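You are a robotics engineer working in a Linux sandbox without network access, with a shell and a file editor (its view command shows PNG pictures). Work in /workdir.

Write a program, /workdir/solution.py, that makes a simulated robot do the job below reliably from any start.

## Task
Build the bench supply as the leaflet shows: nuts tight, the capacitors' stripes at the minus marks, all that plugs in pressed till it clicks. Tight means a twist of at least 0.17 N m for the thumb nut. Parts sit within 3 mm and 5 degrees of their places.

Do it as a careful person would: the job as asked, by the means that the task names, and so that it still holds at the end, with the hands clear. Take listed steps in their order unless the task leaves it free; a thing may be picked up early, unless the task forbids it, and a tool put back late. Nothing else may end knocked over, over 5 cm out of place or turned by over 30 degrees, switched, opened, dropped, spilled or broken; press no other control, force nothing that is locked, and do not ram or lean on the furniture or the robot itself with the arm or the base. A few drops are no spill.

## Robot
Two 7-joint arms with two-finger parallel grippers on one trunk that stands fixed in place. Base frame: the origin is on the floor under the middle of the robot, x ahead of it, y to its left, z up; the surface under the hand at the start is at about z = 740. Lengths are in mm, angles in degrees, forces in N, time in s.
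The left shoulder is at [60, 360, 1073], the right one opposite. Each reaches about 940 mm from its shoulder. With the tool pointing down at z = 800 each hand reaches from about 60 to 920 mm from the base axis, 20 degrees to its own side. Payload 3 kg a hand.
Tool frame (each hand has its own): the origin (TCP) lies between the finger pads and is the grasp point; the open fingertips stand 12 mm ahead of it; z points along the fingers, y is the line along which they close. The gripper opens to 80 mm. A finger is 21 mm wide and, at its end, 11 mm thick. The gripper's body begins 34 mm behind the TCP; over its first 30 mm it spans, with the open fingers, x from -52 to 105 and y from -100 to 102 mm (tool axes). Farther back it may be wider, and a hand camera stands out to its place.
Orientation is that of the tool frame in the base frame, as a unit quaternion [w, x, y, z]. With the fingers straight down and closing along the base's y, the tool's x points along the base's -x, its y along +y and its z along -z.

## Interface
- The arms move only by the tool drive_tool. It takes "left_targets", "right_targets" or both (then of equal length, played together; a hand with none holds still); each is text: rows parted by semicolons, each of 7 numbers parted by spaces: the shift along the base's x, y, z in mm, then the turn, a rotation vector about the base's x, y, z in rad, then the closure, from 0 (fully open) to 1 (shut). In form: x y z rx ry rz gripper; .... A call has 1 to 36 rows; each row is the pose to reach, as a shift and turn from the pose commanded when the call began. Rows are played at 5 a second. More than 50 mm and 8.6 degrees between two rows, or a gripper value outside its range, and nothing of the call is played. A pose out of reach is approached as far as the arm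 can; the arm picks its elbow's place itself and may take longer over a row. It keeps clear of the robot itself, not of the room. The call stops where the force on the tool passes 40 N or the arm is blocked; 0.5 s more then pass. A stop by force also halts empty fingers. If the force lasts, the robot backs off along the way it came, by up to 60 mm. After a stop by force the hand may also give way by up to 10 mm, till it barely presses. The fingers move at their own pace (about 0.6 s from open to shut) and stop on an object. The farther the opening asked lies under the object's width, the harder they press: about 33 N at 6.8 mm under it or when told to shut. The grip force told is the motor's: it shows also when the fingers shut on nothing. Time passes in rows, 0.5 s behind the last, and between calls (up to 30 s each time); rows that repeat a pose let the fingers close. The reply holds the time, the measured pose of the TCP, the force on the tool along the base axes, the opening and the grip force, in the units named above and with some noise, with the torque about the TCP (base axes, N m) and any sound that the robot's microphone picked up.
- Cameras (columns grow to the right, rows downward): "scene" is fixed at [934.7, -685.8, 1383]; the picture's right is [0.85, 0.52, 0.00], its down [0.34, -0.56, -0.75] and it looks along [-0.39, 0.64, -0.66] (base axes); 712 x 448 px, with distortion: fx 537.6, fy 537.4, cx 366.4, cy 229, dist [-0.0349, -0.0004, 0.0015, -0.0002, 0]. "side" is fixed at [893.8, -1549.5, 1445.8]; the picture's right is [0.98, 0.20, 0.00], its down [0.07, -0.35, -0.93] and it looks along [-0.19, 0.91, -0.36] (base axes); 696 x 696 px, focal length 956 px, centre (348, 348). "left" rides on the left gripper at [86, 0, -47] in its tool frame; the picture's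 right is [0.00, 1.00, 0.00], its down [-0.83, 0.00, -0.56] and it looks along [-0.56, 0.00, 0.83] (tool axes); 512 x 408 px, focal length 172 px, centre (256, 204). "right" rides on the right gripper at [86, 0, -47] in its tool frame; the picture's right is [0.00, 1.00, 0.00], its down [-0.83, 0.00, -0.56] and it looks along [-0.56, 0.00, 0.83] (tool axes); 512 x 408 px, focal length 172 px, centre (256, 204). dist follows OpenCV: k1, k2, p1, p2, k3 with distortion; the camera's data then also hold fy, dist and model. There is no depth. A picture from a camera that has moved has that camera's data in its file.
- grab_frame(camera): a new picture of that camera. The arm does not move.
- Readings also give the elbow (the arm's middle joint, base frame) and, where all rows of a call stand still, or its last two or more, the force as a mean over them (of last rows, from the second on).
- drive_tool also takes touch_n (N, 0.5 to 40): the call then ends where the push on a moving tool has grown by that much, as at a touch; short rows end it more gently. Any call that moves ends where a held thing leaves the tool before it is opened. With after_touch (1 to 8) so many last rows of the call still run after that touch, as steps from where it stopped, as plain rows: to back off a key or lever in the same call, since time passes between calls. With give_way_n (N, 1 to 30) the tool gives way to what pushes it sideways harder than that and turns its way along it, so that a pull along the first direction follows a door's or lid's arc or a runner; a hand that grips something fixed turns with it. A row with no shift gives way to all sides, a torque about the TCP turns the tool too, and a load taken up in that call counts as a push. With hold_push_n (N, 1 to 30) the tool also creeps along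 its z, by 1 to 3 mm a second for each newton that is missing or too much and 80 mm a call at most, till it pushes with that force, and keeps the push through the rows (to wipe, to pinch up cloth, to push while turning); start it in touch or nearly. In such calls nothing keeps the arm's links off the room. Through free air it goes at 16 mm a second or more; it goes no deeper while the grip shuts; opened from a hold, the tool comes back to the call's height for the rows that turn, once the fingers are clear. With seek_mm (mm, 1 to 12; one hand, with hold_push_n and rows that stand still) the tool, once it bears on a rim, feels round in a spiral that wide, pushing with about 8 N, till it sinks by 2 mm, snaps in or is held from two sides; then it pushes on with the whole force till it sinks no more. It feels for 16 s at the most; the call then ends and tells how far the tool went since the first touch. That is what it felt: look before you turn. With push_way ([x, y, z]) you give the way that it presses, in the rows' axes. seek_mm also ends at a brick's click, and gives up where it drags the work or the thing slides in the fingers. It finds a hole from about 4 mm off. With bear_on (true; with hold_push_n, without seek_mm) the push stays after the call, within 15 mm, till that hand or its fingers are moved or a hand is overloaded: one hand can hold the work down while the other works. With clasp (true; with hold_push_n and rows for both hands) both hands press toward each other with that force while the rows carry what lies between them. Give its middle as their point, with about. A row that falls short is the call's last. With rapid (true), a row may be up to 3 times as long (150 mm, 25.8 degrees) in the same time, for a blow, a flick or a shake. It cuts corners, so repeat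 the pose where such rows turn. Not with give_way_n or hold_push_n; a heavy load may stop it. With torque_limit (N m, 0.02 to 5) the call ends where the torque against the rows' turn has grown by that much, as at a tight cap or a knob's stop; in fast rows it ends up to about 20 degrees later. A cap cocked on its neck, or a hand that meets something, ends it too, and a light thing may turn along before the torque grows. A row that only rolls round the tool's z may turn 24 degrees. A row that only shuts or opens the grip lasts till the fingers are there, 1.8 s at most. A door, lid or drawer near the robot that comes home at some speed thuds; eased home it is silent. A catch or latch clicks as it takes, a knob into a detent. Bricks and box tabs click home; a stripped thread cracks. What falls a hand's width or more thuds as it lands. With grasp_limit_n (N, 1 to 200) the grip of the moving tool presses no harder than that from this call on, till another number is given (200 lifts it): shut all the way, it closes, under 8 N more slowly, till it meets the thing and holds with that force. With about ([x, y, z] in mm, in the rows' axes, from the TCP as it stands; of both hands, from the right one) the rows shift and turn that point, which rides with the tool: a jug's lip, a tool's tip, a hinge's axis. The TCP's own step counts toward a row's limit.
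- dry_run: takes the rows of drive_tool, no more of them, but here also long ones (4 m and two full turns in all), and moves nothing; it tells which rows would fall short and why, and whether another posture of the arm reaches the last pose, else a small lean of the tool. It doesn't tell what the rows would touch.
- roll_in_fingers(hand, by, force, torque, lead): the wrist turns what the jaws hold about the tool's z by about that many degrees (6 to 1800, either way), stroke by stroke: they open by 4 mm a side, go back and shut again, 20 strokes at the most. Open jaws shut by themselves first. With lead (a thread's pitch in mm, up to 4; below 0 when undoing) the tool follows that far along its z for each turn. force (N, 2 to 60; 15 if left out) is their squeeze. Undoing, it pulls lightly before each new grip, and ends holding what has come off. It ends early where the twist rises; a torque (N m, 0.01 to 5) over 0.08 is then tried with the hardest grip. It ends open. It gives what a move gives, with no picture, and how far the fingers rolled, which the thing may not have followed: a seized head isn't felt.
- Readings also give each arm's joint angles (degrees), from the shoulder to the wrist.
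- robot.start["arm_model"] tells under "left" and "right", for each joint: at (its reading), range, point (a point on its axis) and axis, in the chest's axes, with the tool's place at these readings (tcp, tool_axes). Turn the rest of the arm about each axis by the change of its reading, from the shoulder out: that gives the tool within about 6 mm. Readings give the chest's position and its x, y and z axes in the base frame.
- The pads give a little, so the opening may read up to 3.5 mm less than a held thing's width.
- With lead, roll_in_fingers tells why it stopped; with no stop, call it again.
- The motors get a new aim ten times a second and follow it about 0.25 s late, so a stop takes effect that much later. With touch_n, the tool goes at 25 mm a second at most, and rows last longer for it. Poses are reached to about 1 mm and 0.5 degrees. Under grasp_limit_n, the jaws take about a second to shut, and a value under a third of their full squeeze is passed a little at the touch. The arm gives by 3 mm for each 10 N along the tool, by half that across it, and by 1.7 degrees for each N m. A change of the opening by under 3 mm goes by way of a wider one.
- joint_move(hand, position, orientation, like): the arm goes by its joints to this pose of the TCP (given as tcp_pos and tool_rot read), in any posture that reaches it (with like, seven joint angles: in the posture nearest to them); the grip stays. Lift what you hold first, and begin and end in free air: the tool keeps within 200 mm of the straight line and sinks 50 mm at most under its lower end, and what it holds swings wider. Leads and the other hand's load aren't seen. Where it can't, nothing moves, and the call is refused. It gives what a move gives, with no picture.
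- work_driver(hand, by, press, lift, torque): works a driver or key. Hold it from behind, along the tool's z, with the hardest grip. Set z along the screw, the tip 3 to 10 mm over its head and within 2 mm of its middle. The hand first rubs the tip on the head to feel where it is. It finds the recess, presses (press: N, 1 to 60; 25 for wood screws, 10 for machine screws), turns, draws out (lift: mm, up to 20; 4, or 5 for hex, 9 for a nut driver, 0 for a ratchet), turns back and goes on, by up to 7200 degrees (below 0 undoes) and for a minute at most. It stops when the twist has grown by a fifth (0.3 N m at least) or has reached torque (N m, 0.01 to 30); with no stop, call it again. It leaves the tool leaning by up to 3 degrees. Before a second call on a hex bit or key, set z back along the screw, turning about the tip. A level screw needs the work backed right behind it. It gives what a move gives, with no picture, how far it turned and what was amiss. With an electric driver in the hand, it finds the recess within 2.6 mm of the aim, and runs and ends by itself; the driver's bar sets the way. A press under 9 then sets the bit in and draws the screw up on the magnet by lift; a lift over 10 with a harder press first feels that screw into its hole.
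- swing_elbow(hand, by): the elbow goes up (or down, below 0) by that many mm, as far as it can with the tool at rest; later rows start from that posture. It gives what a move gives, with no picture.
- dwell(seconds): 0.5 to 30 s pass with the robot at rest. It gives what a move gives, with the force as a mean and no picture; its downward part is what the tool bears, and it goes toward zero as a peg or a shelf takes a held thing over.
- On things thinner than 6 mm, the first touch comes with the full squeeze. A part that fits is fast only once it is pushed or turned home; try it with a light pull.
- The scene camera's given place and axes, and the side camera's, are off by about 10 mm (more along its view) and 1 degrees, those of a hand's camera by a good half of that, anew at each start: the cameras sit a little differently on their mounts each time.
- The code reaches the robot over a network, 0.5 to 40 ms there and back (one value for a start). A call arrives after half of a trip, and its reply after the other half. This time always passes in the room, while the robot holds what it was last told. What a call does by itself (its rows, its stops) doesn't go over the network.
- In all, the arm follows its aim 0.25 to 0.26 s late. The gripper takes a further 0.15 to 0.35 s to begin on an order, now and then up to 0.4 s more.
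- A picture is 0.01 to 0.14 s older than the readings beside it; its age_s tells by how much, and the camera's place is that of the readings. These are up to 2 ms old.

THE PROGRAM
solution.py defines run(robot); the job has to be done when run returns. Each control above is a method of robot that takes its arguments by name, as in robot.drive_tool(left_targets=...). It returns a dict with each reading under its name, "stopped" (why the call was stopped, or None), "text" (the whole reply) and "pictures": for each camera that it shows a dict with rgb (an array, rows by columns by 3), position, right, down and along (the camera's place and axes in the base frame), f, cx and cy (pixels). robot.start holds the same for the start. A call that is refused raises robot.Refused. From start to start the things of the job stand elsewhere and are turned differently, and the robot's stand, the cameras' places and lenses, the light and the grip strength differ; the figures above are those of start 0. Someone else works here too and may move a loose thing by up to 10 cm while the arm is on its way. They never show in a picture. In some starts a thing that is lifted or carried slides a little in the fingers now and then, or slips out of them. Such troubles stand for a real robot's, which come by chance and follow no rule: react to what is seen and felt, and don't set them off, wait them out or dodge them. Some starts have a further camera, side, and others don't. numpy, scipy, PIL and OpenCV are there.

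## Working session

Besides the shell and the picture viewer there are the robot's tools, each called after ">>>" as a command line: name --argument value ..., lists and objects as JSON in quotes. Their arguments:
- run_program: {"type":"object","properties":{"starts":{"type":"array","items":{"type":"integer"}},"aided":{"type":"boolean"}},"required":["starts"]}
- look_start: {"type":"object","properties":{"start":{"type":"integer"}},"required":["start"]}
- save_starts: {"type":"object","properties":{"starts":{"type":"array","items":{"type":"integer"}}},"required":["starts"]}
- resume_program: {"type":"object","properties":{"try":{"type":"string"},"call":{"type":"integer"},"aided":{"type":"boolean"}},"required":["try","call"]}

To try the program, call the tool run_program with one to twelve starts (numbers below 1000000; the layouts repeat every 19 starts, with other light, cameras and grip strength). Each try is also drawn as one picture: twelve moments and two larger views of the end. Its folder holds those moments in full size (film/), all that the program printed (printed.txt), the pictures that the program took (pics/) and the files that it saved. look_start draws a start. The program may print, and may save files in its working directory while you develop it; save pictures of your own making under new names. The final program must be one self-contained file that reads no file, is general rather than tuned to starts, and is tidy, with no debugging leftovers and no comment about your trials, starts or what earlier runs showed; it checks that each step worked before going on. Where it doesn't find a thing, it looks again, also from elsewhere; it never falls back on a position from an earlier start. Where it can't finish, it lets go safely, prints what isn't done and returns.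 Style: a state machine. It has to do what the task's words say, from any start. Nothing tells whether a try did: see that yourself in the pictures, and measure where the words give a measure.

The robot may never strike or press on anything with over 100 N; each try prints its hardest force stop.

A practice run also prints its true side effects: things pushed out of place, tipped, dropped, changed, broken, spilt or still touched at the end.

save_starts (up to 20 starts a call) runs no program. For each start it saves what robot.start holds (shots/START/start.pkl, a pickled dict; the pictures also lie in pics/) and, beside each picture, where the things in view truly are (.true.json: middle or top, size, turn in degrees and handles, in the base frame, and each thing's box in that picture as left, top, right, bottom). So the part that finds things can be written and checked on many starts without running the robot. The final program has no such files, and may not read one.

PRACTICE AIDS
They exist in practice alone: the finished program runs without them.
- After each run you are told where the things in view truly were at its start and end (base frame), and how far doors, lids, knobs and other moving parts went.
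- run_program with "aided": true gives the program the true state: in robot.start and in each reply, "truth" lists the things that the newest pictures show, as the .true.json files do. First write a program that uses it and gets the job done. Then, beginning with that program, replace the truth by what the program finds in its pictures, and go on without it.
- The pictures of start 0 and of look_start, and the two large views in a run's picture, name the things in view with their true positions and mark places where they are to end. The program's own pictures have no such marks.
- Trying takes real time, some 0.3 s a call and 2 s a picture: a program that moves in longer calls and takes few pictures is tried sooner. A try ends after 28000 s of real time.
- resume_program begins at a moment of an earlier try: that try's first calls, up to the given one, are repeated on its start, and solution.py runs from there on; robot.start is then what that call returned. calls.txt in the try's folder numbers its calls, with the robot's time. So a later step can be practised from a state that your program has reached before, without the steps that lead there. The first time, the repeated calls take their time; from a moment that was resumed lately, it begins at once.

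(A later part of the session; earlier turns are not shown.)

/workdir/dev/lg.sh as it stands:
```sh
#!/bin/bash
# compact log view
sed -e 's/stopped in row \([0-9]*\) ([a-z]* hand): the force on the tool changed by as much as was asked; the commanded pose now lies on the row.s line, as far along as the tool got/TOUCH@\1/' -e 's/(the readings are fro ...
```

>>> run_program --starts '[39,45,46,50,53,55,56,60]'

```text
start 39: the program ran to its end; ended at 1015 s after 560 calls; force stops 0; side effects: none; picture: runs/031_start39/film.png
truly, at the start (base frame, mm): supply chassis middle [598.0, -62.0, 774.0], turned -41.0 degrees; ring transformer middle [364.0, 108.0, 755.0], turned -37.0 degrees; clamp disc middle [427.0, 25.0, 746.0], turned -43.0 degrees; board spacer middle [538.0, 110.0, 747.0], turned -71.0 degrees; board spacer middle [482.0, 188.0, 747.0], turned -8.0 degrees; regulator board middle [576.0, 187.0, 757.0], turned -45.0 degrees; cooling fan middle [901.0, -216.0, 760.0], turned -39.0 degrees; thumb nut middle [408.0, 182.0, 748.0], turned -34.0 degrees; thumb nut middle [443.0, 91.0, 748.0], turned -37.0 degrees; thumb nut middle [488.0, 68.0, 748.0], turned -52.0 degrees; smoothing capacitor middle [732.0, -286.0, 765.0], turned -45.0 degrees; smoothing capacitor middle [770.0, -325.0, 765.0], turned -45.0 degrees; square rectifier middle [694.0, -248.0, 755.0], turned -45.0 degrees; cube relay middle [750.0, -192.0, 780.0], turned -45.0 degrees; fuse carrier middle [786.0, -228.0, 765.0], turned -45.0 degrees; heat sink middle [824.0, -265.0, 791.0], turned -45.0 degrees
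truly, at the end (base frame, mm): supply chassis middle [596.0, -62.0, 774.0], turned -42.0 degrees; ring transformer middle [554.0, 34.0, 765.0], turned -36.0 degrees; clamp disc middle [555.0, 34.0, 786.0], turned -39.0 degrees; board spacer middle [481.0, -16.0, 756.0], turned -71.0 degrees; board spacer middle [600.0, -123.0, 756.0], turned -9.0 degrees; regulator board middle [540.0, -69.0, 768.0], turned -42.0 degrees; cooling fan middle [659.0, -58.0, 769.0], turned -42.0 degrees; thumb nut middle [555.0, 34.0, 800.0], turned -58.0 degrees; thumb nut middle [480.0, -16.0, 773.0], turned -36.0 degrees; thumb nut middle [600.0, -123.0, 773.0], turned -65.0 degrees; smoothing capacitor middle [529.0, -59.0, 787.0], turned -42.0 degrees; smoothing capacitor middle [551.0, -79.0, 787.0], turned -42.0 degrees; square rectifier middle [507.0, -39.0, 777.0], turned -42.0 degrees; cube relay middle [573.0, -98.0, 781.0], turned -42.0 degrees; fuse carrier middle [595.0, 0.0, 776.0], turned -81.0 degrees; heat sink middle [624.0, -26.0, 776.0], turned -42.0 degrees
carry: the part has slipped out of the fingers

start 45: the program ran to its end; ended at 956 s after 537 calls; force stops 0; side effects: none; picture: runs/031_start45/film.png
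truly, at the start (base frame, mm): supply chassis middle [580.0, -76.0, 774.0], turned -48.0 degrees; ring transformer middle [352.0, 93.0, 755.0], turned -53.0 degrees; clamp disc middle [436.0, 49.0, 746.0], turned -39.0 degrees; board spacer middle [457.0, 230.0, 747.0], turned -37.0 degrees; board spacer middle [474.0, 164.0, 747.0], turned -15.0 degrees; regulator board middle [576.0, 187.0, 757.0], turned -45.0 degrees; cooling fan middle [909.0, -125.0, 760.0], turned -30.0 degrees; thumb nut middle [411.0, 142.0, 748.0], turned -45.0 degrees; thumb nut middle [555.0, 119.0, 748.0], turned -35.0 degrees; thumb nut middle [480.0, 103.0, 748.0], turned -62.0 degrees; smoothing capacitor middle [732.0, -286.0, 765.0], turned -45.0 degrees; smoothing capacitor middle [770.0, -325.0, 765.0], turned -45.0 degrees; square rectifier middle [694.0, -248.0, 755.0], turned -45.0 degrees; cube relay middle [750.0, -192.0, 780.0], turned -45.0 degrees; fuse carrier middle [786.0, -228.0, 765.0], turned -45.0 degrees; heat sink middle [824.0, -265.0, 791.0], turned -45.0 degrees
truly, at the end (base frame, mm): supply chassis middle [579.0, -75.0, 774.0], turned -48.0 degrees; ring transformer middle [549.0, 25.0, 765.0], turned -53.0 degrees; clamp disc middle [548.0, 24.0, 786.0], turned -39.0 degrees; board spacer middle [576.0, -136.0, 756.0], turned -36.0 degrees; board spacer middle [469.0, -18.0, 756.0], turned -2.0 degrees; regulator board middle [522.0, -77.0, 768.0], turned -48.0 degrees; cooling fan middle [641.0, -77.0, 769.0], turned -48.0 degrees; thumb nut middle [548.0, 24.0, 800.0], turned -64.0 degrees; thumb nut middle [576.0, -136.0, 773.0], turned -54.0 degrees; thumb nut middle [469.0, -18.0, 773.0], turned -102.0 degrees; smoothing capacitor middle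 [513.0, -66.0, 787.0], turned -48.0 degrees; smoothing capacitor middle [532.0, -88.0, 787.0], turned -48.0 degrees; square rectifier middle [492.0, -44.0, 777.0], turned -48.0 degrees; cube relay middle [552.0, -110.0, 781.0], turned -48.0 degrees; fuse carrier middle [584.0, -14.0, 776.0], turned -48.0 degrees; heat sink middle [610.0, -43.0, 776.0], turned -48.0 degrees

start 46: the program ran to its end; ended at 998 s after 558 calls; force stops 0; side effects: none; picture: runs/031_start46/film.png
truly, at the start (base frame, mm): supply chassis middle [591.0, -61.0, 774.0], turned -50.0 degrees; ring transformer middle [368.0, 101.0, 755.0], turned -47.0 degrees; clamp disc middle [410.0, 26.0, 746.0], turned -49.0 degrees; board spacer middle [531.0, 125.0, 747.0], turned -72.0 degrees; board spacer middle [465.0, 178.0, 747.0], turned -22.0 degrees; regulator board middle [576.0, 187.0, 757.0], turned -45.0 degrees; cooling fan middle [931.0, -197.0, 760.0], turned -27.0 degrees; thumb nut middle [390.0, 169.0, 748.0], turned -36.0 degrees; thumb nut middle [426.0, 141.0, 748.0], turned -47.0 degrees; thumb nut middle [462.0, 97.0, 748.0], turned -53.0 degrees; smoothing capacitor middle [732.0, -286.0, 765.0], turned -45.0 degrees; smoothing capacitor middle [770.0, -325.0, 765.0], turned -45.0 degrees; square rectifier middle [694.0, -248.0, 755.0], turned -45.0 degrees; cube relay middle [750.0, -192.0, 780.0], turned -45.0 degrees; fuse carrier middle [786.0, -228.0, 765.0], turned -45.0 degrees; heat sink middle [824.0, -265.0, 791.0], turned -45.0 degrees
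truly, at the end (base frame, mm): supply chassis middle [589.0, -60.0, 774.0], turned -51.0 degrees; ring transformer middle [564.0, 40.0, 765.0], turned -46.0 degrees; clamp disc middle [563.0, 40.0, 786.0], turned -48.0 degrees; board spacer middle [483.0, 3.0, 756.0], turned -73.0 degrees; board spacer middle [583.0, -120.0, 756.0], turned -23.0 degrees; regulator board middle [532.0, -58.0, 768.0], turned -51.0 degrees; cooling fan middle [651.0, -65.0, 769.0], turned -51.0 degrees; thumb nut middle [563.0, 41.0, 800.0], turned -63.0 degrees; thumb nut middle [583.0, -121.0, 773.0], turned -66.0 degrees; thumb nut middle [482.0, 3.0, 773.0], turned -47.0 degrees; smoothing capacitor middle [523.0, -46.0, 787.0], turned -51.0 degrees; smoothing capacitor middle [541.0, -69.0, 787.0], turned -51.0 degrees; square rectifier middle [503.0, -23.0, 777.0], turned -50.0 degrees; cube relay middle [560.0, -92.0, 781.0], turned -51.0 degrees; fuse carrier middle [597.0, 1.0, 776.0], turned -50.0 degrees; heat sink middle [622.0, -30.0, 776.0], turned -51.0 degrees

start 50: the program ran to its end; ended at 1001 s after 564 calls; force stops 0; side effects: none; picture: runs/031_start50/film.png
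truly, at the start (base frame, mm): supply chassis middle [600.0, -52.0, 774.0], turned -48.0 degrees; ring transformer middle [366.0, 99.0, 755.0], turned -58.0 degrees; clamp disc middle [405.0, 32.0, 746.0], turned -39.0 degrees; board spacer middle [464.0, 223.0, 747.0], turned -55.0 degrees; board spacer middle [528.0, 122.0, 747.0], turned -75.0 degrees; regulator board middle [576.0, 187.0, 757.0], turned -45.0 degrees; cooling fan middle [927.0, -207.0, 760.0], turned -66.0 degrees; thumb nut middle [414.0, 185.0, 748.0], turned -48.0 degrees; thumb nut middle [453.0, 139.0, 748.0], turned -61.0 degrees; thumb nut middle [480.0, 95.0, 748.0], turned -44.0 degrees; smoothing capacitor middle [732.0, -286.0, 765.0], turned -45.0 degrees; smoothing capacitor middle [770.0, -325.0, 765.0], turned -45.0 degrees; square rectifier middle [694.0, -248.0, 755.0], turned -45.0 degrees; cube relay middle [750.0, -192.0, 780.0], turned -45.0 degrees; fuse carrier middle [786.0, -228.0, 765.0], turned -45.0 degrees; heat sink middle [824.0, -265.0, 791.0], turned -45.0 degrees
truly, at the end (base frame, mm): supply chassis middle [600.0, -52.0, 774.0], turned -48.0 degrees; ring transformer middle [569.0, 49.0, 765.0], turned -101.0 degrees; clamp disc middle [569.0, 49.0, 786.0], turned -48.0 degrees; board spacer middle [597.0, -112.0, 756.0], turned -55.0 degrees; board spacer middle [490.0, 8.0, 756.0], turned -76.0 degrees; regulator board middle [543.0, -53.0, 768.0], turned -48.0 degrees; cooling fan middle [662.0, -53.0, 769.0], turned -48.0 degrees; thumb nut middle [569.0, 49.0, 800.0], turned -67.0 degrees; thumb nut middle [597.0, -112.0, 773.0], turned -82.0 degrees; thumb nut middle [490.0, 7.0, 773.0], turned -42.0 degrees; smoothing capacitor middle [533.0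, -41.0, 787.0], turned -48.0 degrees; smoothing capacitor middle [553.0, -63.0, 787.0], turned -48.0 degrees; square rectifier middle [513.0, -19.0, 777.0], turned -48.0 degrees; cube relay middle [572.0, -85.0, 781.0], turned -48.0 degrees; fuse carrier middle [606.0, 10.0, 776.0], turned -48.0 degrees; heat sink middle [632.0, -19.0, 776.0], turned -48.0 degrees

start 53: the program ran to its end; ended at 1015 s after 567 calls; force stops 0; side effects: none; picture: runs/031_start53/film.png
truly, at the start (base frame, mm): supply chassis middle [607.0, -68.0, 774.0], turned -51.0 degrees; ring transformer middle [355.0, 105.0, 755.0], turned -56.0 degrees; clamp disc middle [439.0, 24.0, 746.0], turned -52.0 degrees; board spacer middle [407.0, 62.0, 747.0], turned -25.0 degrees; board spacer middle [517.0, 145.0, 747.0], turned -21.0 degrees; regulator board middle [576.0, 187.0, 757.0], turned -45.0 degrees; cooling fan middle [882.0, -304.0, 760.0], turned -59.0 degrees; thumb nut middle [433.0, 161.0, 748.0], turned -66.0 degrees; thumb nut middle [457.0, 103.0, 748.0], turned -47.0 degrees; thumb nut middle [502.0, 75.0, 748.0], turned -61.0 degrees; smoothing capacitor middle [732.0, -286.0, 765.0], turned -45.0 degrees; smoothing capacitor middle [770.0, -325.0, 765.0], turned -45.0 degrees; square rectifier middle [694.0, -248.0, 755.0], turned -45.0 degrees; cube relay middle [750.0, -192.0, 780.0], turned -45.0 degrees; fuse carrier middle [786.0, -228.0, 765.0], turned -45.0 degrees; heat sink middle [824.0, -265.0, 791.0], turned -45.0 degrees
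truly, at the end (base frame, mm): supply chassis middle [607.0, -70.0, 774.0], turned -51.0 degrees; ring transformer middle [582.0, 33.0, 765.0], turned -56.0 degrees; clamp disc middle [582.0, 31.0, 786.0], turned -51.0 degrees; board spacer middle [600.0, -130.0, 756.0], turned -25.0 degrees; board spacer middle [501.0, -6.0, 756.0], turned -20.0 degrees; regulator board middle [551.0, -67.0, 768.0], turned -51.0 degrees; cooling fan middle [669.0, -75.0, 769.0], turned -51.0 degrees; thumb nut middle [582.0, 32.0, 800.0], turned -84.0 degrees; thumb nut middle [600.0, -130.0, 773.0], turned -93.0 degrees; thumb nut middle [501.0, -5.0, 773.0], turned -58.0 degrees; smoothing capacitor middle [542.0, -55.0, 788.0], turned -51.0 degrees; smoothing capacitor middle [560.0, -78.0, 787.0], turned -51.0 degrees; square rectifier middle [523.0, -32.0, 777.0], turned -52.0 degrees; cube relay middle [578.0, -101.0, 781.0], turned -51.0 degrees; fuse carrier middle [616.0, -9.0, 776.0], turned -51.0 degrees; heat sink middle [641.0, -39.0, 776.0], turned -51.0 degrees

start 55: the program ran to its end; ended at 1170 s after 635 calls; force stops 0; side effects: none; picture: runs/031_start55/film.png
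truly, at the start (base frame, mm): supply chassis middle [586.0, -77.0, 774.0], turned -46.0 degrees; ring transformer middle [350.0, 97.0, 755.0], turned -41.0 degrees; clamp disc middle [413.0, 32.0, 746.0], turned -53.0 degrees; board spacer middle [437.0, 195.0, 747.0], turned -36.0 degrees; board spacer middle [463.0, 172.0, 747.0], turned -50.0 degrees; regulator board middle [576.0, 187.0, 757.0], turned -45.0 degrees; cooling fan middle [940.0, -211.0, 760.0], turned -48.0 degrees; thumb nut middle [408.0, 164.0, 748.0], turned -13.0 degrees; thumb nut middle [443.0, 136.0, 748.0], turned -41.0 degrees; thumb nut middle [484.0, 79.0, 748.0], turned -48.0 degrees; smoothing capacitor middle [732.0, -286.0, 765.0], turned -45.0 degrees; smoothing capacitor middle [770.0, -325.0, 765.0], turned -45.0 degrees; square rectifier middle [694.0, -248.0, 755.0], turned -45.0 degrees; cube relay middle [750.0, -192.0, 780.0], turned -45.0 degrees; fuse carrier middle [786.0, -228.0, 765.0], turned -45.0 degrees; heat sink middle [824.0, -265.0, 791.0], turned -45.0 degrees
truly, at the end (base frame, mm): supply chassis middle [583.0, -77.0, 774.0], turned -47.0 degrees; ring transformer middle [551.0, 22.0, 765.0], turned -41.0 degrees; clamp disc middle [551.0, 22.0, 786.0], turned -43.0 degrees; board spacer middle [581.0, -137.0, 756.0], turned -35.0 degrees; board spacer middle [472.0, -21.0, 756.0], turned -73.0 degrees; regulator board middle [526.0, -79.0, 768.0], turned -47.0 degrees; cooling fan middle [646.0, -78.0, 769.0], turned -46.0 degrees; thumb nut middle [550.0, 22.0, 800.0], turned -44.0 degrees; thumb nut middle [582.0, -138.0, 773.0], turned -61.0 degrees; thumb nut middle [472.0, -21.0, 773.0], turned -26.0 degrees; smoothing capacitor middle [516.0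, -68.0, 787.0], turned -47.0 degrees; smoothing capacitor middle [535.0, -90.0, 787.0], turned -47.0 degrees; square rectifier middle [495.0, -46.0, 777.0], turned -47.0 degrees; cube relay middle [557.0, -111.0, 781.0], turned -47.0 degrees; fuse carrier middle [587.0, -16.0, 776.0], turned -46.0 degrees; heat sink middle [614.0, -44.0, 776.0], turned -47.0 degrees
carry: the part has slipped out of the fingers

start 56: the program ran to its end; ended at 960 s after 537 calls; force stops 0; side effects: none; picture: runs/031_start56/film.png
truly, at the start (base frame, mm): supply chassis middle [601.0, -49.0, 774.0], turned -47.0 degrees; ring transformer middle [353.0, 69.0, 755.0], turned -49.0 degrees; clamp disc middle [422.0, 35.0, 746.0], turned -40.0 degrees; board spacer middle [473.0, 188.0, 747.0], turned -58.0 degrees; board spacer middle [450.0, 155.0, 747.0], turned -61.0 degrees; regulator board middle [576.0, 187.0, 757.0], turned -45.0 degrees; cooling fan middle [918.0, -134.0, 760.0], turned -38.0 degrees; thumb nut middle [391.0, 162.0, 748.0], turned -39.0 degrees; thumb nut middle [409.0, 103.0, 748.0], turned -35.0 degrees; thumb nut middle [492.0, 95.0, 748.0], turned -24.0 degrees; smoothing capacitor middle [732.0, -286.0, 765.0], turned -45.0 degrees; smoothing capacitor middle [770.0, -325.0, 765.0], turned -45.0 degrees; square rectifier middle [694.0, -248.0, 755.0], turned -45.0 degrees; cube relay middle [750.0, -192.0, 780.0], turned -45.0 degrees; fuse carrier middle [786.0, -228.0, 765.0], turned -45.0 degrees; heat sink middle [824.0, -265.0, 791.0], turned -45.0 degrees
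truly, at the end (base frame, mm): supply chassis middle [600.0, -49.0, 774.0], turned -46.0 degrees; ring transformer middle [566.0, 51.0, 765.0], turned -49.0 degrees; clamp disc middle [566.0, 50.0, 786.0], turned -36.0 degrees; board spacer middle [598.0, -109.0, 756.0], turned -57.0 degrees; board spacer middle [488.0, 6.0, 756.0], turned -60.0 degrees; regulator board middle [544.0, -51.0, 768.0], turned -47.0 degrees; cooling fan middle [662.0, -48.0, 769.0], turned -46.0 degrees; thumb nut middle [567.0, 50.0, 800.0], turned -60.0 degrees; thumb nut middle [599.0, -109.0, 773.0], turned -54.0 degrees; thumb nut middle [489.0, 6.0, 773.0], turned -22.0 degrees; smoothing capacitor middle [534.0, -40.0, 787.0], turned -47.0 degrees; smoothing capacitor middle [553.0, -61.0, 787.0], turned -47.0 degrees; square rectifier middle [513.0, -18.0, 777.0], turned -47.0 degrees; cube relay middle [574.0, -83.0, 781.0], turned -47.0 degrees; fuse carrier middle [604.0, 13.0, 776.0], turned -46.0 degrees; heat sink middle [631.0, -15.0, 776.0], turned -46.0 degrees

start 60: the program ran to its end; ended at 921 s after 521 calls; force stops 0; side effects: none; picture: runs/031_start60/film.png
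truly, at the start (base frame, mm): supply chassis middle [579.0, -76.0, 774.0], turned -41.0 degrees; ring transformer middle [364.0, 109.0, 755.0], turned -41.0 degrees; clamp disc middle [391.0, 23.0, 746.0], turned -54.0 degrees; board spacer middle [463.0, 215.0, 747.0], turned -27.0 degrees; board spacer middle [524.0, 148.0, 747.0], turned -60.0 degrees; regulator board middle [576.0, 187.0, 757.0], turned -45.0 degrees; cooling fan middle [806.0, -100.0, 760.0], turned -44.0 degrees; thumb nut middle [408.0, 184.0, 748.0], turned -41.0 degrees; thumb nut middle [457.0, 122.0, 748.0], turned -65.0 degrees; thumb nut middle [451.0, 67.0, 748.0], turned -43.0 degrees; smoothing capacitor middle [732.0, -286.0, 765.0], turned -45.0 degrees; smoothing capacitor middle [770.0, -325.0, 765.0], turned -45.0 degrees; square rectifier middle [694.0, -248.0, 755.0], turned -45.0 degrees; cube relay middle [750.0, -192.0, 780.0], turned -45.0 degrees; fuse carrier middle [786.0, -228.0, 765.0], turned -45.0 degrees; heat sink middle [824.0, -265.0, 791.0], turned -45.0 degrees
truly, at the end (base frame, mm): supply chassis middle [577.0, -75.0, 774.0], turned -42.0 degrees; ring transformer middle [536.0, 22.0, 765.0], turned -42.0 degrees; clamp disc middle [536.0, 21.0, 786.0], turned -48.0 degrees; board spacer middle [579.0, -136.0, 756.0], turned -28.0 degrees; board spacer middle [461.0, -29.0, 756.0], turned -60.0 degrees; regulator board middle [520.0, -82.0, 768.0], turned -42.0 degrees; cooling fan middle [638.0, -71.0, 769.0], turned -42.0 degrees; thumb nut middle [536.0, 21.0, 800.0], turned -65.0 degrees; thumb nut middle [580.0, -136.0, 773.0], turned -114.0 degrees; thumb nut middle [461.0, -29.0, 773.0], turned -36.0 degrees; smoothing capacitor middle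 [509.0, -72.0, 789.0], turned -42.0 degrees; smoothing capacitor middle [531.0, -91.0, 787.0], turned -42.0 degrees; square rectifier middle [487.0, -52.0, 777.0], turned -43.0 degrees; cube relay middle [553.0, -111.0, 781.0], turned -42.0 degrees; fuse carrier middle [576.0, -14.0, 776.0], turned -81.0 degrees; heat sink middle [605.0, -40.0, 776.0], turned -42.0 degrees
```

```bash
cd /workdir; for s in 39 45 46 50 53 55 56 60; do echo $s $(tail -1 runs/031_start$s/log.txt) $(grep -c "heard:.*snap" runs/031_start$s/log.txt) $(grep -c "heard:.*pop" runs/031_start$s/log.txt); done; dev/lg.sh runs/031_start60/log.txt | awk '/^plan capa/{p=1} /^plan fuse/{p=0} p' | grep -v "^fit\|dry_run" | cut -c1-200
```

```text
39 END 0 [] 10 0
45 END 0 [] 10 0
46 END 0 [] 12 2
50 END 0 [] 11 1
53 END 0 [] 12 2
55 END 0 [] 10 0
56 END 0 [] 10 0
60 END 0 [] 10 0
plan capacitor PLUG right score 0.93 ease 1.00/1.00 w 22 skew 0 z 27 lean 0->0 bank 0 yaw -24->-22 open 34/34 cost 0.00 [731.5 -286.5 11.0 | yaw -43.8 tilt 0.0] cpu 0
>> pick capacitor
#284 t=576 r n=14 [131.6, -266.6, -171.5] -> 732.0 -287.8 82.9 F[0.0, -0.1, -0.3] op 33.5 g 0 
judge pick capacitor [ 0.3 -0.6 0. ] 0.0 0.92
#286 t=578 r n=8 [-0.7, 0.6, -40.9] {touch_n: 5} -> 730.7 -285.9 43.1 F[0.3, 0.3, 0.0] op 33.5 g 0 
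#287 t=579 r n=3 [0.6, -1.3, -5.1] {touch_n: 5} -> 731.0 -288.2 37.5 F[-0.4, 0.7, 0.3] op 33.5 g 0 
#288 t=581 r n=2 [0.0, 0.0, 0.0] {grasp_limit_n: 200} -> 731.1 -287.8 37.3 F[0.8, 0.4, -0.1] op 20.9 g 36 
#289 t=582 r n=5 [0.0, 0.0, 15.0] {touch_n: 15} -> 731.3 -286.9 52.4 F[-0.5, -0.2, -1.0] op 20.9 g 36 err [308. -12. -6.9] [-0.2 0.4 -1.8]
>> carry capacitor
#290 t=586 r n=18 [-221.5, 214.6, 33.9] -> 510.0 -73.0 87.4 F[0.2, 0.1, -0.3] op 20.9 g 36 
>> insert capacitor
#292 t=588 r n=5 [-1.0, 0.6, -13.1] {touch_n: 4} -> 508.9 -71.7 73.5 F[0.8, 0.7, 0.4] op 20.9 g 36 err [-0.5 0.6 14.2] [ 0.2 -0.1 0. ]
#293 t=589 r n=3 [0.1, -0.7, -3.2] {touch_n: 4} -> 508.5 -73.1 69.8 F[0.0, -0.1, -0.5] op 20.9 g 36 err [-0.1 -0.8 10.5] [ 0.1 0.3 -0.1]
#294 t=590 r n=2 [0.5, 0.7, -2.0] {touch_n: 4} -> 510.0 -72.2 68.4 F[0.0, -0.3, 0.7] op 20.9 g 36 err [0.8 0.8 9.1] [-0.2 -0.4 0. ]
#295 t=591 r n=9 [-1.0, -0.2, -13.1] {touch_n: 4} -> 509.8 -71.5 66.0 F[-0.8, 0.0, -0.6] op 20.9 g 36 TOUCH@4 err [0.1 1.2 6.7] [-0.1 -0.2 0.2]
#296 t=593 r n=12 [0.0, 0.0, -14.7] {touch_n: 8} -> 509.9 -71.3 64.6 F[1.1, 0.8, -0.1] op 20.9 g 36 TOUCH@6 err [0.1 1.4 5.3] [-0.1 -0.3 0.3]
#297 t=595 r n=13 [0.0, 0.0, -15.8] {touch_n: 13} -> 510.1 -71.4 64.5 F[0.5, 0.6, 1.6] op 20.9 g 36 TOUCH@7 err [0. 1.5 5.2] [-0.1 0.2 -0.1]
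#298 t=597 r n=15 [0.0, 0.0, -18.7] {touch_n: 19} -> 510.2 -71.3 64.4 F[1.2, 2.6, 0.5] op 20.9 g 36 TOUCH@9 err [0.1 1.6 5.1] [-0.1 0.2 -0.1]
#299 t=599 r n=6 [-1.2, -1.1, 5.9] {touch_n: 15} -> 508.7 -74.3 70.1 F[0.5, -0.3, -0.9] op 20.9 g 36 err [ 1. -1.6 10.8] [ 0. 0.2 -0.1]
#300 t=600 r n=3 [0.3, 1.9, -2.3] {touch_n: 15} -> 508.3 -71.4 67.7 F[0.8, -0.3, -0.2] op 20.9 g 36 err [-1. 0.4 8.4] [ 0.2 -0.4 -0.1]
#301 t=601 r n=9 [0.7, -1.0, -12.4] {touch_n: 4} -> 508.5 -71.3 65.9 F[0.2, 0.2, -0.5] op 20.9 g 36 TOUCH@4 err [-0.9 0.6 6.6] [ 0.2 -0.4 0. ]
#302 t=603 r n=12 [0.0, 0.0, -14.6] {touch_n: 8} -> 508.7 -71.3 64.7 F[0.2, 0.3, 0.4] op 20.9 g 36 TOUCH@6 err [-0.8 0.8 5.4] [ 0.2 -0.4 0.2]
#303 t=616 r n=2 [0.0, 0.0, 0.0] {hold_push_n: 10, seek_mm: 4} -> 508.7 -70.6 60.0 F[0.2, 0.5, -0.5] op 20.9 g 36 the right tool went since the first touch: [-0.2, 0.6, -4.4] / heard: snap / stopped i
>> release capacitor
#304 t=617 r n=2 [0.0, 0.0, 0.0] -> 508.7 -70.6 60.0 F[0.9, -0.4, 0.3] op 34.0 g 0 
#305 t=619 r n=6 [0.0, 0.1, 10.0] -> 508.5 -71.0 70.6 F[-0.7, 0.3, -0.8] op 34.0 g 0 
#306 t=620 r n=3 [0.1, 0.4, 30.0] -> 508.2 -70.8 99.5 F[0.3, -0.1, -0.7] op 34.0 g 0 
>> check capacitor
>> choose capacitor
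plan capacitor PLUG right score 0.64 ease 1.00/0.95 w 22 skew 0 z 39 lean -24->-24 bank 0 yaw 156->158 open 34/34 cost 0.24 [769.6 -324.7 11.0 | yaw -43.8 tilt 0.0] cpu 2
>> pick capacitor
#307 t=628 r n=28 [261.4, -253.9, -4.3] -> 769.5 -323.3 95.0 F[0.3, -0.6, -0.7] op 34.0 g 0 
judge pick capacitor [0.1 0.2 0. ] 0.0 0.85
#309 t=631 r n=8 [0.3, -1.3, -40.8] {touch_n: 5} -> 770.5 -325.8 55.1 F[0.2, -0.3, 0.0] op 34.0 g 0 
#310 t=632 r n=3 [-0.7, 1.2, -4.9] {touch_n: 5} -> 770.1 -324.7 49.9 F[0.7, 0.4, 0.7] op 34.0 g 0 
#311 t=633 r n=2 [0.0, 0.0, 0.0] {grasp_limit_n: 200} -> 770.1 -324.2 50.2 F[0.5, -0.5, 0.4] op 20.4 g 36 
#312 t=635 r n=5 [0.0, 0.0, 15.0] {touch_n: 15} -> 769.0 -324.9 65.6 F[-0.6, 0.6, 0.1] op 20.4 g 36 err [333. -14.6 -6.6] [ 0.2 0.1 -1.4]
>> carry capacitor
#313 t=639 r n=19 [-238.4, 233.0, 33.6] -> 531.2 -92.0 98.8 F[-1.2, -0.5, 0.0] op 20.4 g 36 
>> insert capacitor
#315 t=640 r n=3 [-1.0, 0.5, -11.6] {touch_n: 4} -> 530.2 -91.4 87.2 F[0.4, -0.1, -0.6] op 20.4 g 36 err [-0.1 0.2 15. ] [ 0.1 -0. 0.1]
#316 t=642 r n=5 [0.0, -0.1, -4.0] {touch_n: 4} -> 530.0 -90.9 83.4 F[-0.8, -0.4, 0.1] op 20.4 g 36 err [-0.6 0.1 11.2] [-0.3 0.1 -0.2]
#317 t=643 r n=3 [0.2, -0.6, -2.7] {touch_n: 4} -> 530.0 -91.1 80.6 F[-1.1, 1.2, -0.3] op 20.4 g 36 err [-0.5 -0. 8.4] [-0.3 0.1 -0.2]
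#318 t=644 r n=9 [0.2, -0.4, -12.4] {touch_n: 4} -> 530.4 -90.7 77.3 F[0.5, -1.4, 0.1] op 20.4 g 36 TOUCH@5 err [-0.4 0.8 5.1] [ 0.1 -0.1 0.2]
#319 t=646 r n=11 [0.0, 0.0, -13.1] {touch_n: 8} -> 531.0 -90.9 76.1 F[-0.1, -0.4, -0.5] op 20.4 g 36 TOUCH@5 err [0.2 1.1 3.9] [ 0.2 -0. 0.2]
#320 t=648 r n=12 [0.0, 0.0, -14.4] {touch_n: 13} -> 530.7 -90.9 71.8 F[-1.4, 0.8, 0.2] op 20.4 g 36 heard: snap / TOUCH@10 err [-0. 0.9 -0.4] [ 0.2 -0. 0.2]
>> release capacitor
#321 t=650 r n=2 [0.0, 0.0, 0.0] -> 530.7 -90.8 71.8 F[-0.2, -0.2, 0.1] op 33.5 g 0 
#322 t=651 r n=5 [-0.0, -0.0, 10.0] -> 530.6 -91.3 81.7 F[0.0, -0.2, -0.2] op 33.5 g 0 
#323 t=652 r n=3 [-0.0, -0.1, 30.0] -> 531.6 -91.9 111.1 F[0.5, -0.7, 0.6] op 33.5 g 0 
>> check capacitor
>> choose relay
plan relay PLUG right score 0.98 ease 1.00/1.00 w 26 skew 0 z 17 lean 0->0 bank 0 yaw 135->138 open 38/38 cost 0.00 [750.0 -191.9 32.0 | yaw -45.1 tilt 0.0] cpu 0
>> pick relay
#324 t=656 r n=12 [218.4, -100.0, -17.1] -> 748.8 -191.6 95.0 F[-0.6, -0.3, -0.3] op 37.5 g 0 
judge pick relay [ 0.6 -0. 0. ] -0.3 0.87
#326 t=658 r n=8 [1.6, -0.8, -42.0] {touch_n: 5} -> 751.2 -192.4 53.1 F[0.2, -0.2, 0.5] op 37.5 g 0 
#327 t=659 r n=3 [-0.8, 0.0, -4.1] {touch_n: 5} -> 749.5 -191.9 49.2 F[0.0, 0.3, -0.3] op 37.5 g 0 
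#328 t=661 r n=2 [0.0, 0.0, 0.0] {grasp_limit_n: 200} -> 749.4 -191.9 49.3 F[-0.5, -0.5, 0.0] op 25.0 g 36 
#329 t=662 r n=5 [0.0, 0.0, 15.0] {touch_n: 15} -> 750.0 -192.3 63.6 F[-0.8, -0.4, -0.5] op 25.0 g 36 err [202. 71.8 13.3] [-0.1 0.1 -3.2]
>> carry relay
#330 t=666 r n=14 [-198.4, 81.4, 13.7] -> 550.6 -111.2 78.7 F[-0.4, -0.1, 0.0] op 25.0 g 36 
>> insert relay
#332 t=667 r n=5 [1.4, 0.3, -13.4] {touch_n: 4} -> 552.0 -110.7 64.2 F[0.5, 0.3, -0.5] op 25.0 g 36 err [-0.2 0.2 13.9] [0.2 0.2 0.2]
#333 t=668 r n=3 [-0.0, -0.2, -2.9] {touch_n: 4} -> 552.8 -111.8 61.7 F[0.6, 0.4, -0.7] op 25.0 g 36 err [ 1.2 -0.2 11.4] [-0.4 -0. 0.2]
#334 t=669 r n=3 [-0.8, 0.9, -2.9] {touch_n: 4} -> 552.1 -110.8 58.5 F[0.2, -0.7, 0.0] op 25.0 g 36 err [-0.1 0.2 8.2] [ 0.2 0.2 -0.3]
#335 t=671 r n=9 [-0.1, -0.1, -12.2] {touch_n: 4} -> 552.5 -111.5 57.9 F[2.1, -1.7, 0.0] op 25.0 g 35 TOUCH@3 err [ 0.7 -0. 7.6] [ 0.2 0.1 -0.3]
#336 t=673 r n=13 [0.0, 0.0, -15.6] {touch_n: 8} -> 552.9 -110.6 54.8 F[1.5, 0.0, -0.1] op 25.0 g 36 TOUCH@7 err [0.5 0.9 4.5] [ 0.2 -0.3 -0.3]
#337 t=674 r n=13 [0.0, 0.0, -15.0] {touch_n: 13} -> 552.9 -110.6 54.7 F[-0.4, -1.8, 1.6] op 25.0 g 36 TOUCH@6 err [0.6 0.9 4.4] [ 0.1 -0.3 -0.3]
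#338 t=677 r n=14 [0.0, 0.0, -17.9] {touch_n: 19} -> 552.7 -110.7 50.1 F[1.7, -0.8, 0.2] op 25.0 g 36 heard: snap / TOUCH@11 err [ 0.5 0.7 -0.2] [ 0.1 -0.3 -0.3]
>> release relay
#339 t=678 r n=2 [0.0, 0.0, 0.0] -> 552.2 -109.9 50.1 F[-0.4, -0.2, 0.4] op 38.2 g 0 
#340 t=680 r n=5 [-0.0, -0.0, 10.0] -> 552.0 -109.6 60.4 F[0.3, 0.3, -0.7] op 38.2 g 0 
#341 t=681 r n=3 [-0.0, -0.0, 30.0] -> 550.5 -110.1 90.5 F[0.3, -0.5, -0.5] op 38.2 g 0 
>> check relay
>> choose rectifier
plan rectifier PLUG right score 0.98 ease 1.00/1.00 w 21 skew 0 z 15 lean 0->0 bank 0 yaw 136->138 open 33/33 cost 0.00 [693.5 -248.5 11.0 | yaw -43.8 tilt 0.0] cpu 0
>> pick rectifier
#342 t=684 r n=10 [143.0, -138.4, -19.5] -> 694.6 -248.4 69.1 F[0.3, 0.0, 0.6] op 33.3 g 0 
judge pick rectifier [0.4 0.3 0. ] 0.0 0.77
#344 t=686 r n=7 [-0.7, -0.1, -39.1] {touch_n: 5} -> 693.9 -249.1 31.1 F[-0.2, -0.1, -0.6] op 33.3 g 0 
#345 t=687 r n=3 [0.0, 0.6, -5.1] {touch_n: 5} -> 695.0 -248.5 26.5 F[-0.4, 0.2, 1.0] op 33.3 g 0 
#346 t=688 r n=2 [0.0, 0.0, 0.0] {grasp_limit_n: 200} -> 694.3 -248.6 26.5 F[0.5, 0.1, 0.8] op 20.8 g 36 
#347 t=690 r n=5 [0.0, 0.0, 15.0] {touch_n: 15} -> 694.3 -248.0 40.9 F[0.1, -0.1, -1.1] op 20.8 g 37 err [285.1 -7.7 -7.6] [ 0.1 0. -1.3]
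>> carry rectifier
#348 t=694 r n=18 [-207.3, 195.9, 34.6] -> 486.8 -52.9 76.0 F[-0.1, 0.2, -0.3] op 20.8 g 36 
>> insert rectifier
#350 t=696 r n=5 [1.2, -0.2, -12.3] {touch_n: 4} -> 488.3 -53.2 62.8 F[0.1, -0.1, 0.9] op 20.8 g 36 err [ 0.3 0.1 14.1] [-0.3 0. -0.2]
#351 t=697 r n=3 [-0.3, 0.1, -3.1] {touch_n: 4} -> 488.0 -52.4 59.9 F[-0.2, -0.6, -0.7] op 20.8 g 36 err [-0.4 0.4 11.2] [-0.3 -0.1 -0.2]
#352 t=698 r n=3 [-0.0, -0.7, -2.7] {touch_n: 4} -> 487.8 -52.8 57.6 F[-0.1, -1.0, -0.6] op 20.8 g 36 err [-0.4 0.2 8.9] [0.3 0.1 0.3]
#353 t=700 r n=9 [0.2, -0.3, -12.9] {touch_n: 4} -> 487.8 -52.9 48.4 F[-1.7, 0.3, -1.7] op 20.8 g 37 heard: snap / TOUCH@9 err [-0.2 -0. -0.3] [-0.1 -0.4 -0.2]
>> release rectifier
#354 t=701 r n=2 [0.0, 0.0, 0.0] -> 488.5 -54.1 48.3 F[0.4, -0.1, 0.2] op 34.0 g 0 
#355 t=703 r n=5 [0.0, 0.0, 10.0] -> 488.7 -52.3 57.9 F[0.0, -0.2, -0.3] op 34.0 g 0 
#356 t=704 r n=3 [0.0, 0.0, 30.0] -> 488.4 -52.5 89.0 F[0.0, -0.4, 0.3] op 34.0 g 0 
>> check rectifier
>> choose fuse carrier
```

View /workdir/runs/031_start60/film.png

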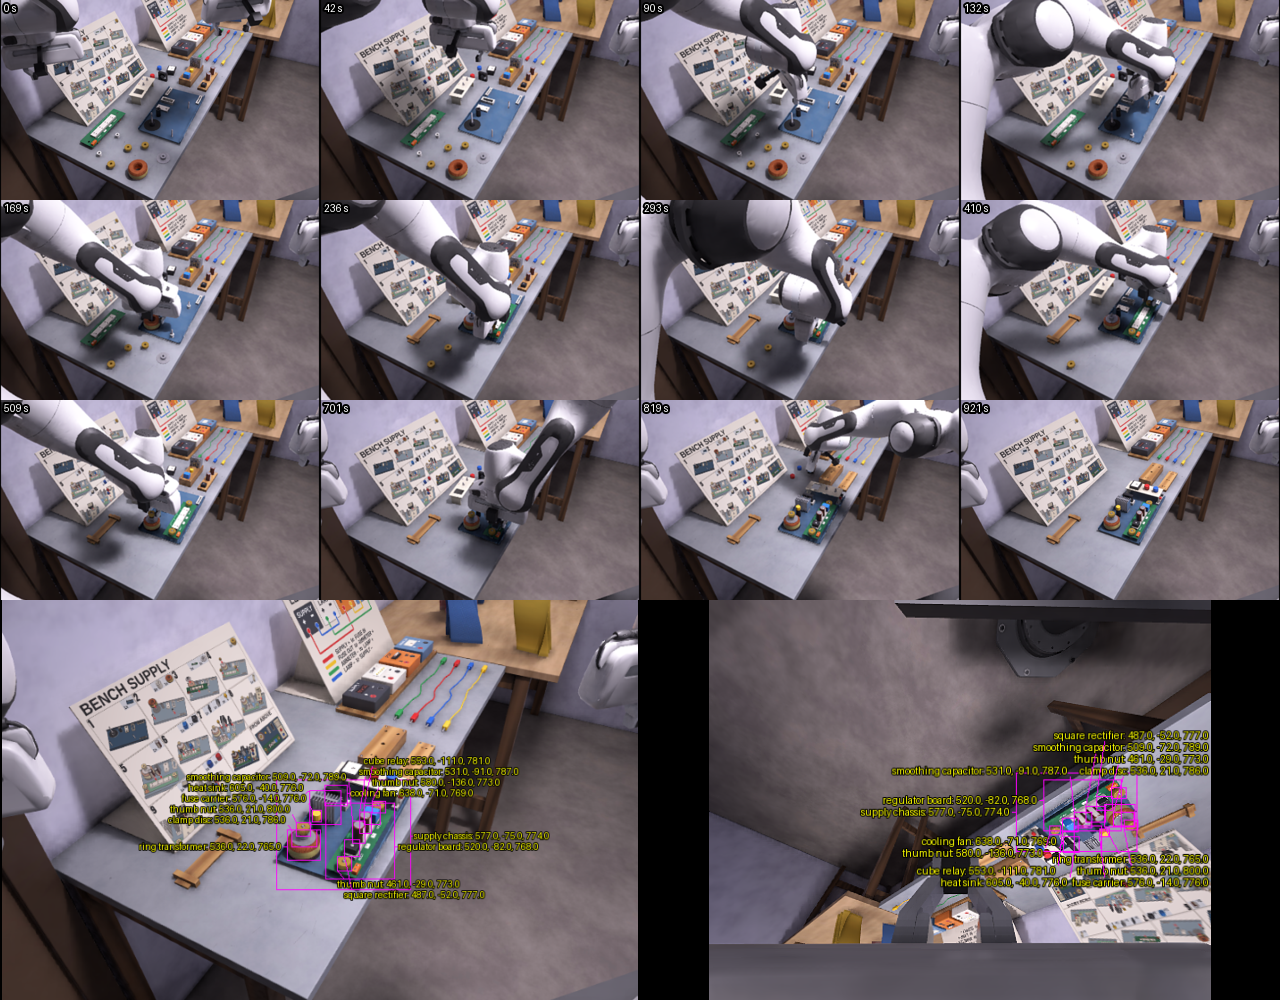

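```bash
cd /workdir && wc -l src/* && ls runs | tail -20
```

```text
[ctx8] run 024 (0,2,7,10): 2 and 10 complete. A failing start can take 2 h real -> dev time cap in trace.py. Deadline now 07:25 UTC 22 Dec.
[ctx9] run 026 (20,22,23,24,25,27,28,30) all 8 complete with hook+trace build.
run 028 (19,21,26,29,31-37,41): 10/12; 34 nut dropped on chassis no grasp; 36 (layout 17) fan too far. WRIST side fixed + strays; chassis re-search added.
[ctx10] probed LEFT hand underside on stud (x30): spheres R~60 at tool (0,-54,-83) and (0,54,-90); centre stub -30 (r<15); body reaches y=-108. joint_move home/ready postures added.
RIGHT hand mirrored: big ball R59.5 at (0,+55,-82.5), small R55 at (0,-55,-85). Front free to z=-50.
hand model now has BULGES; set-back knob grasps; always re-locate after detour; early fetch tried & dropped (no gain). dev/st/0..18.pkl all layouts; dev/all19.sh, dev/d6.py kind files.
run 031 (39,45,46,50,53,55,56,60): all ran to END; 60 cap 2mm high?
  123 src/a_geom.py
  119 src/b_shapes.py
  141 src/c_parts.py
  198 src/d_view.py
  265 src/e_find.py
  186 src/f_arm.py
  221 src/g_bench.py
  344 src/h_plan.py
  456 src/i_job.py
 2053 total
028_start26
028_start29
028_start31
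028_start32
028_start33
028_start34
028_start35
028_start36
028_start37
028_start41
029_start32
030_start32
031_start39
031_start45
031_start46
031_start50
031_start53
031_start55
031_start56
031_start60
```

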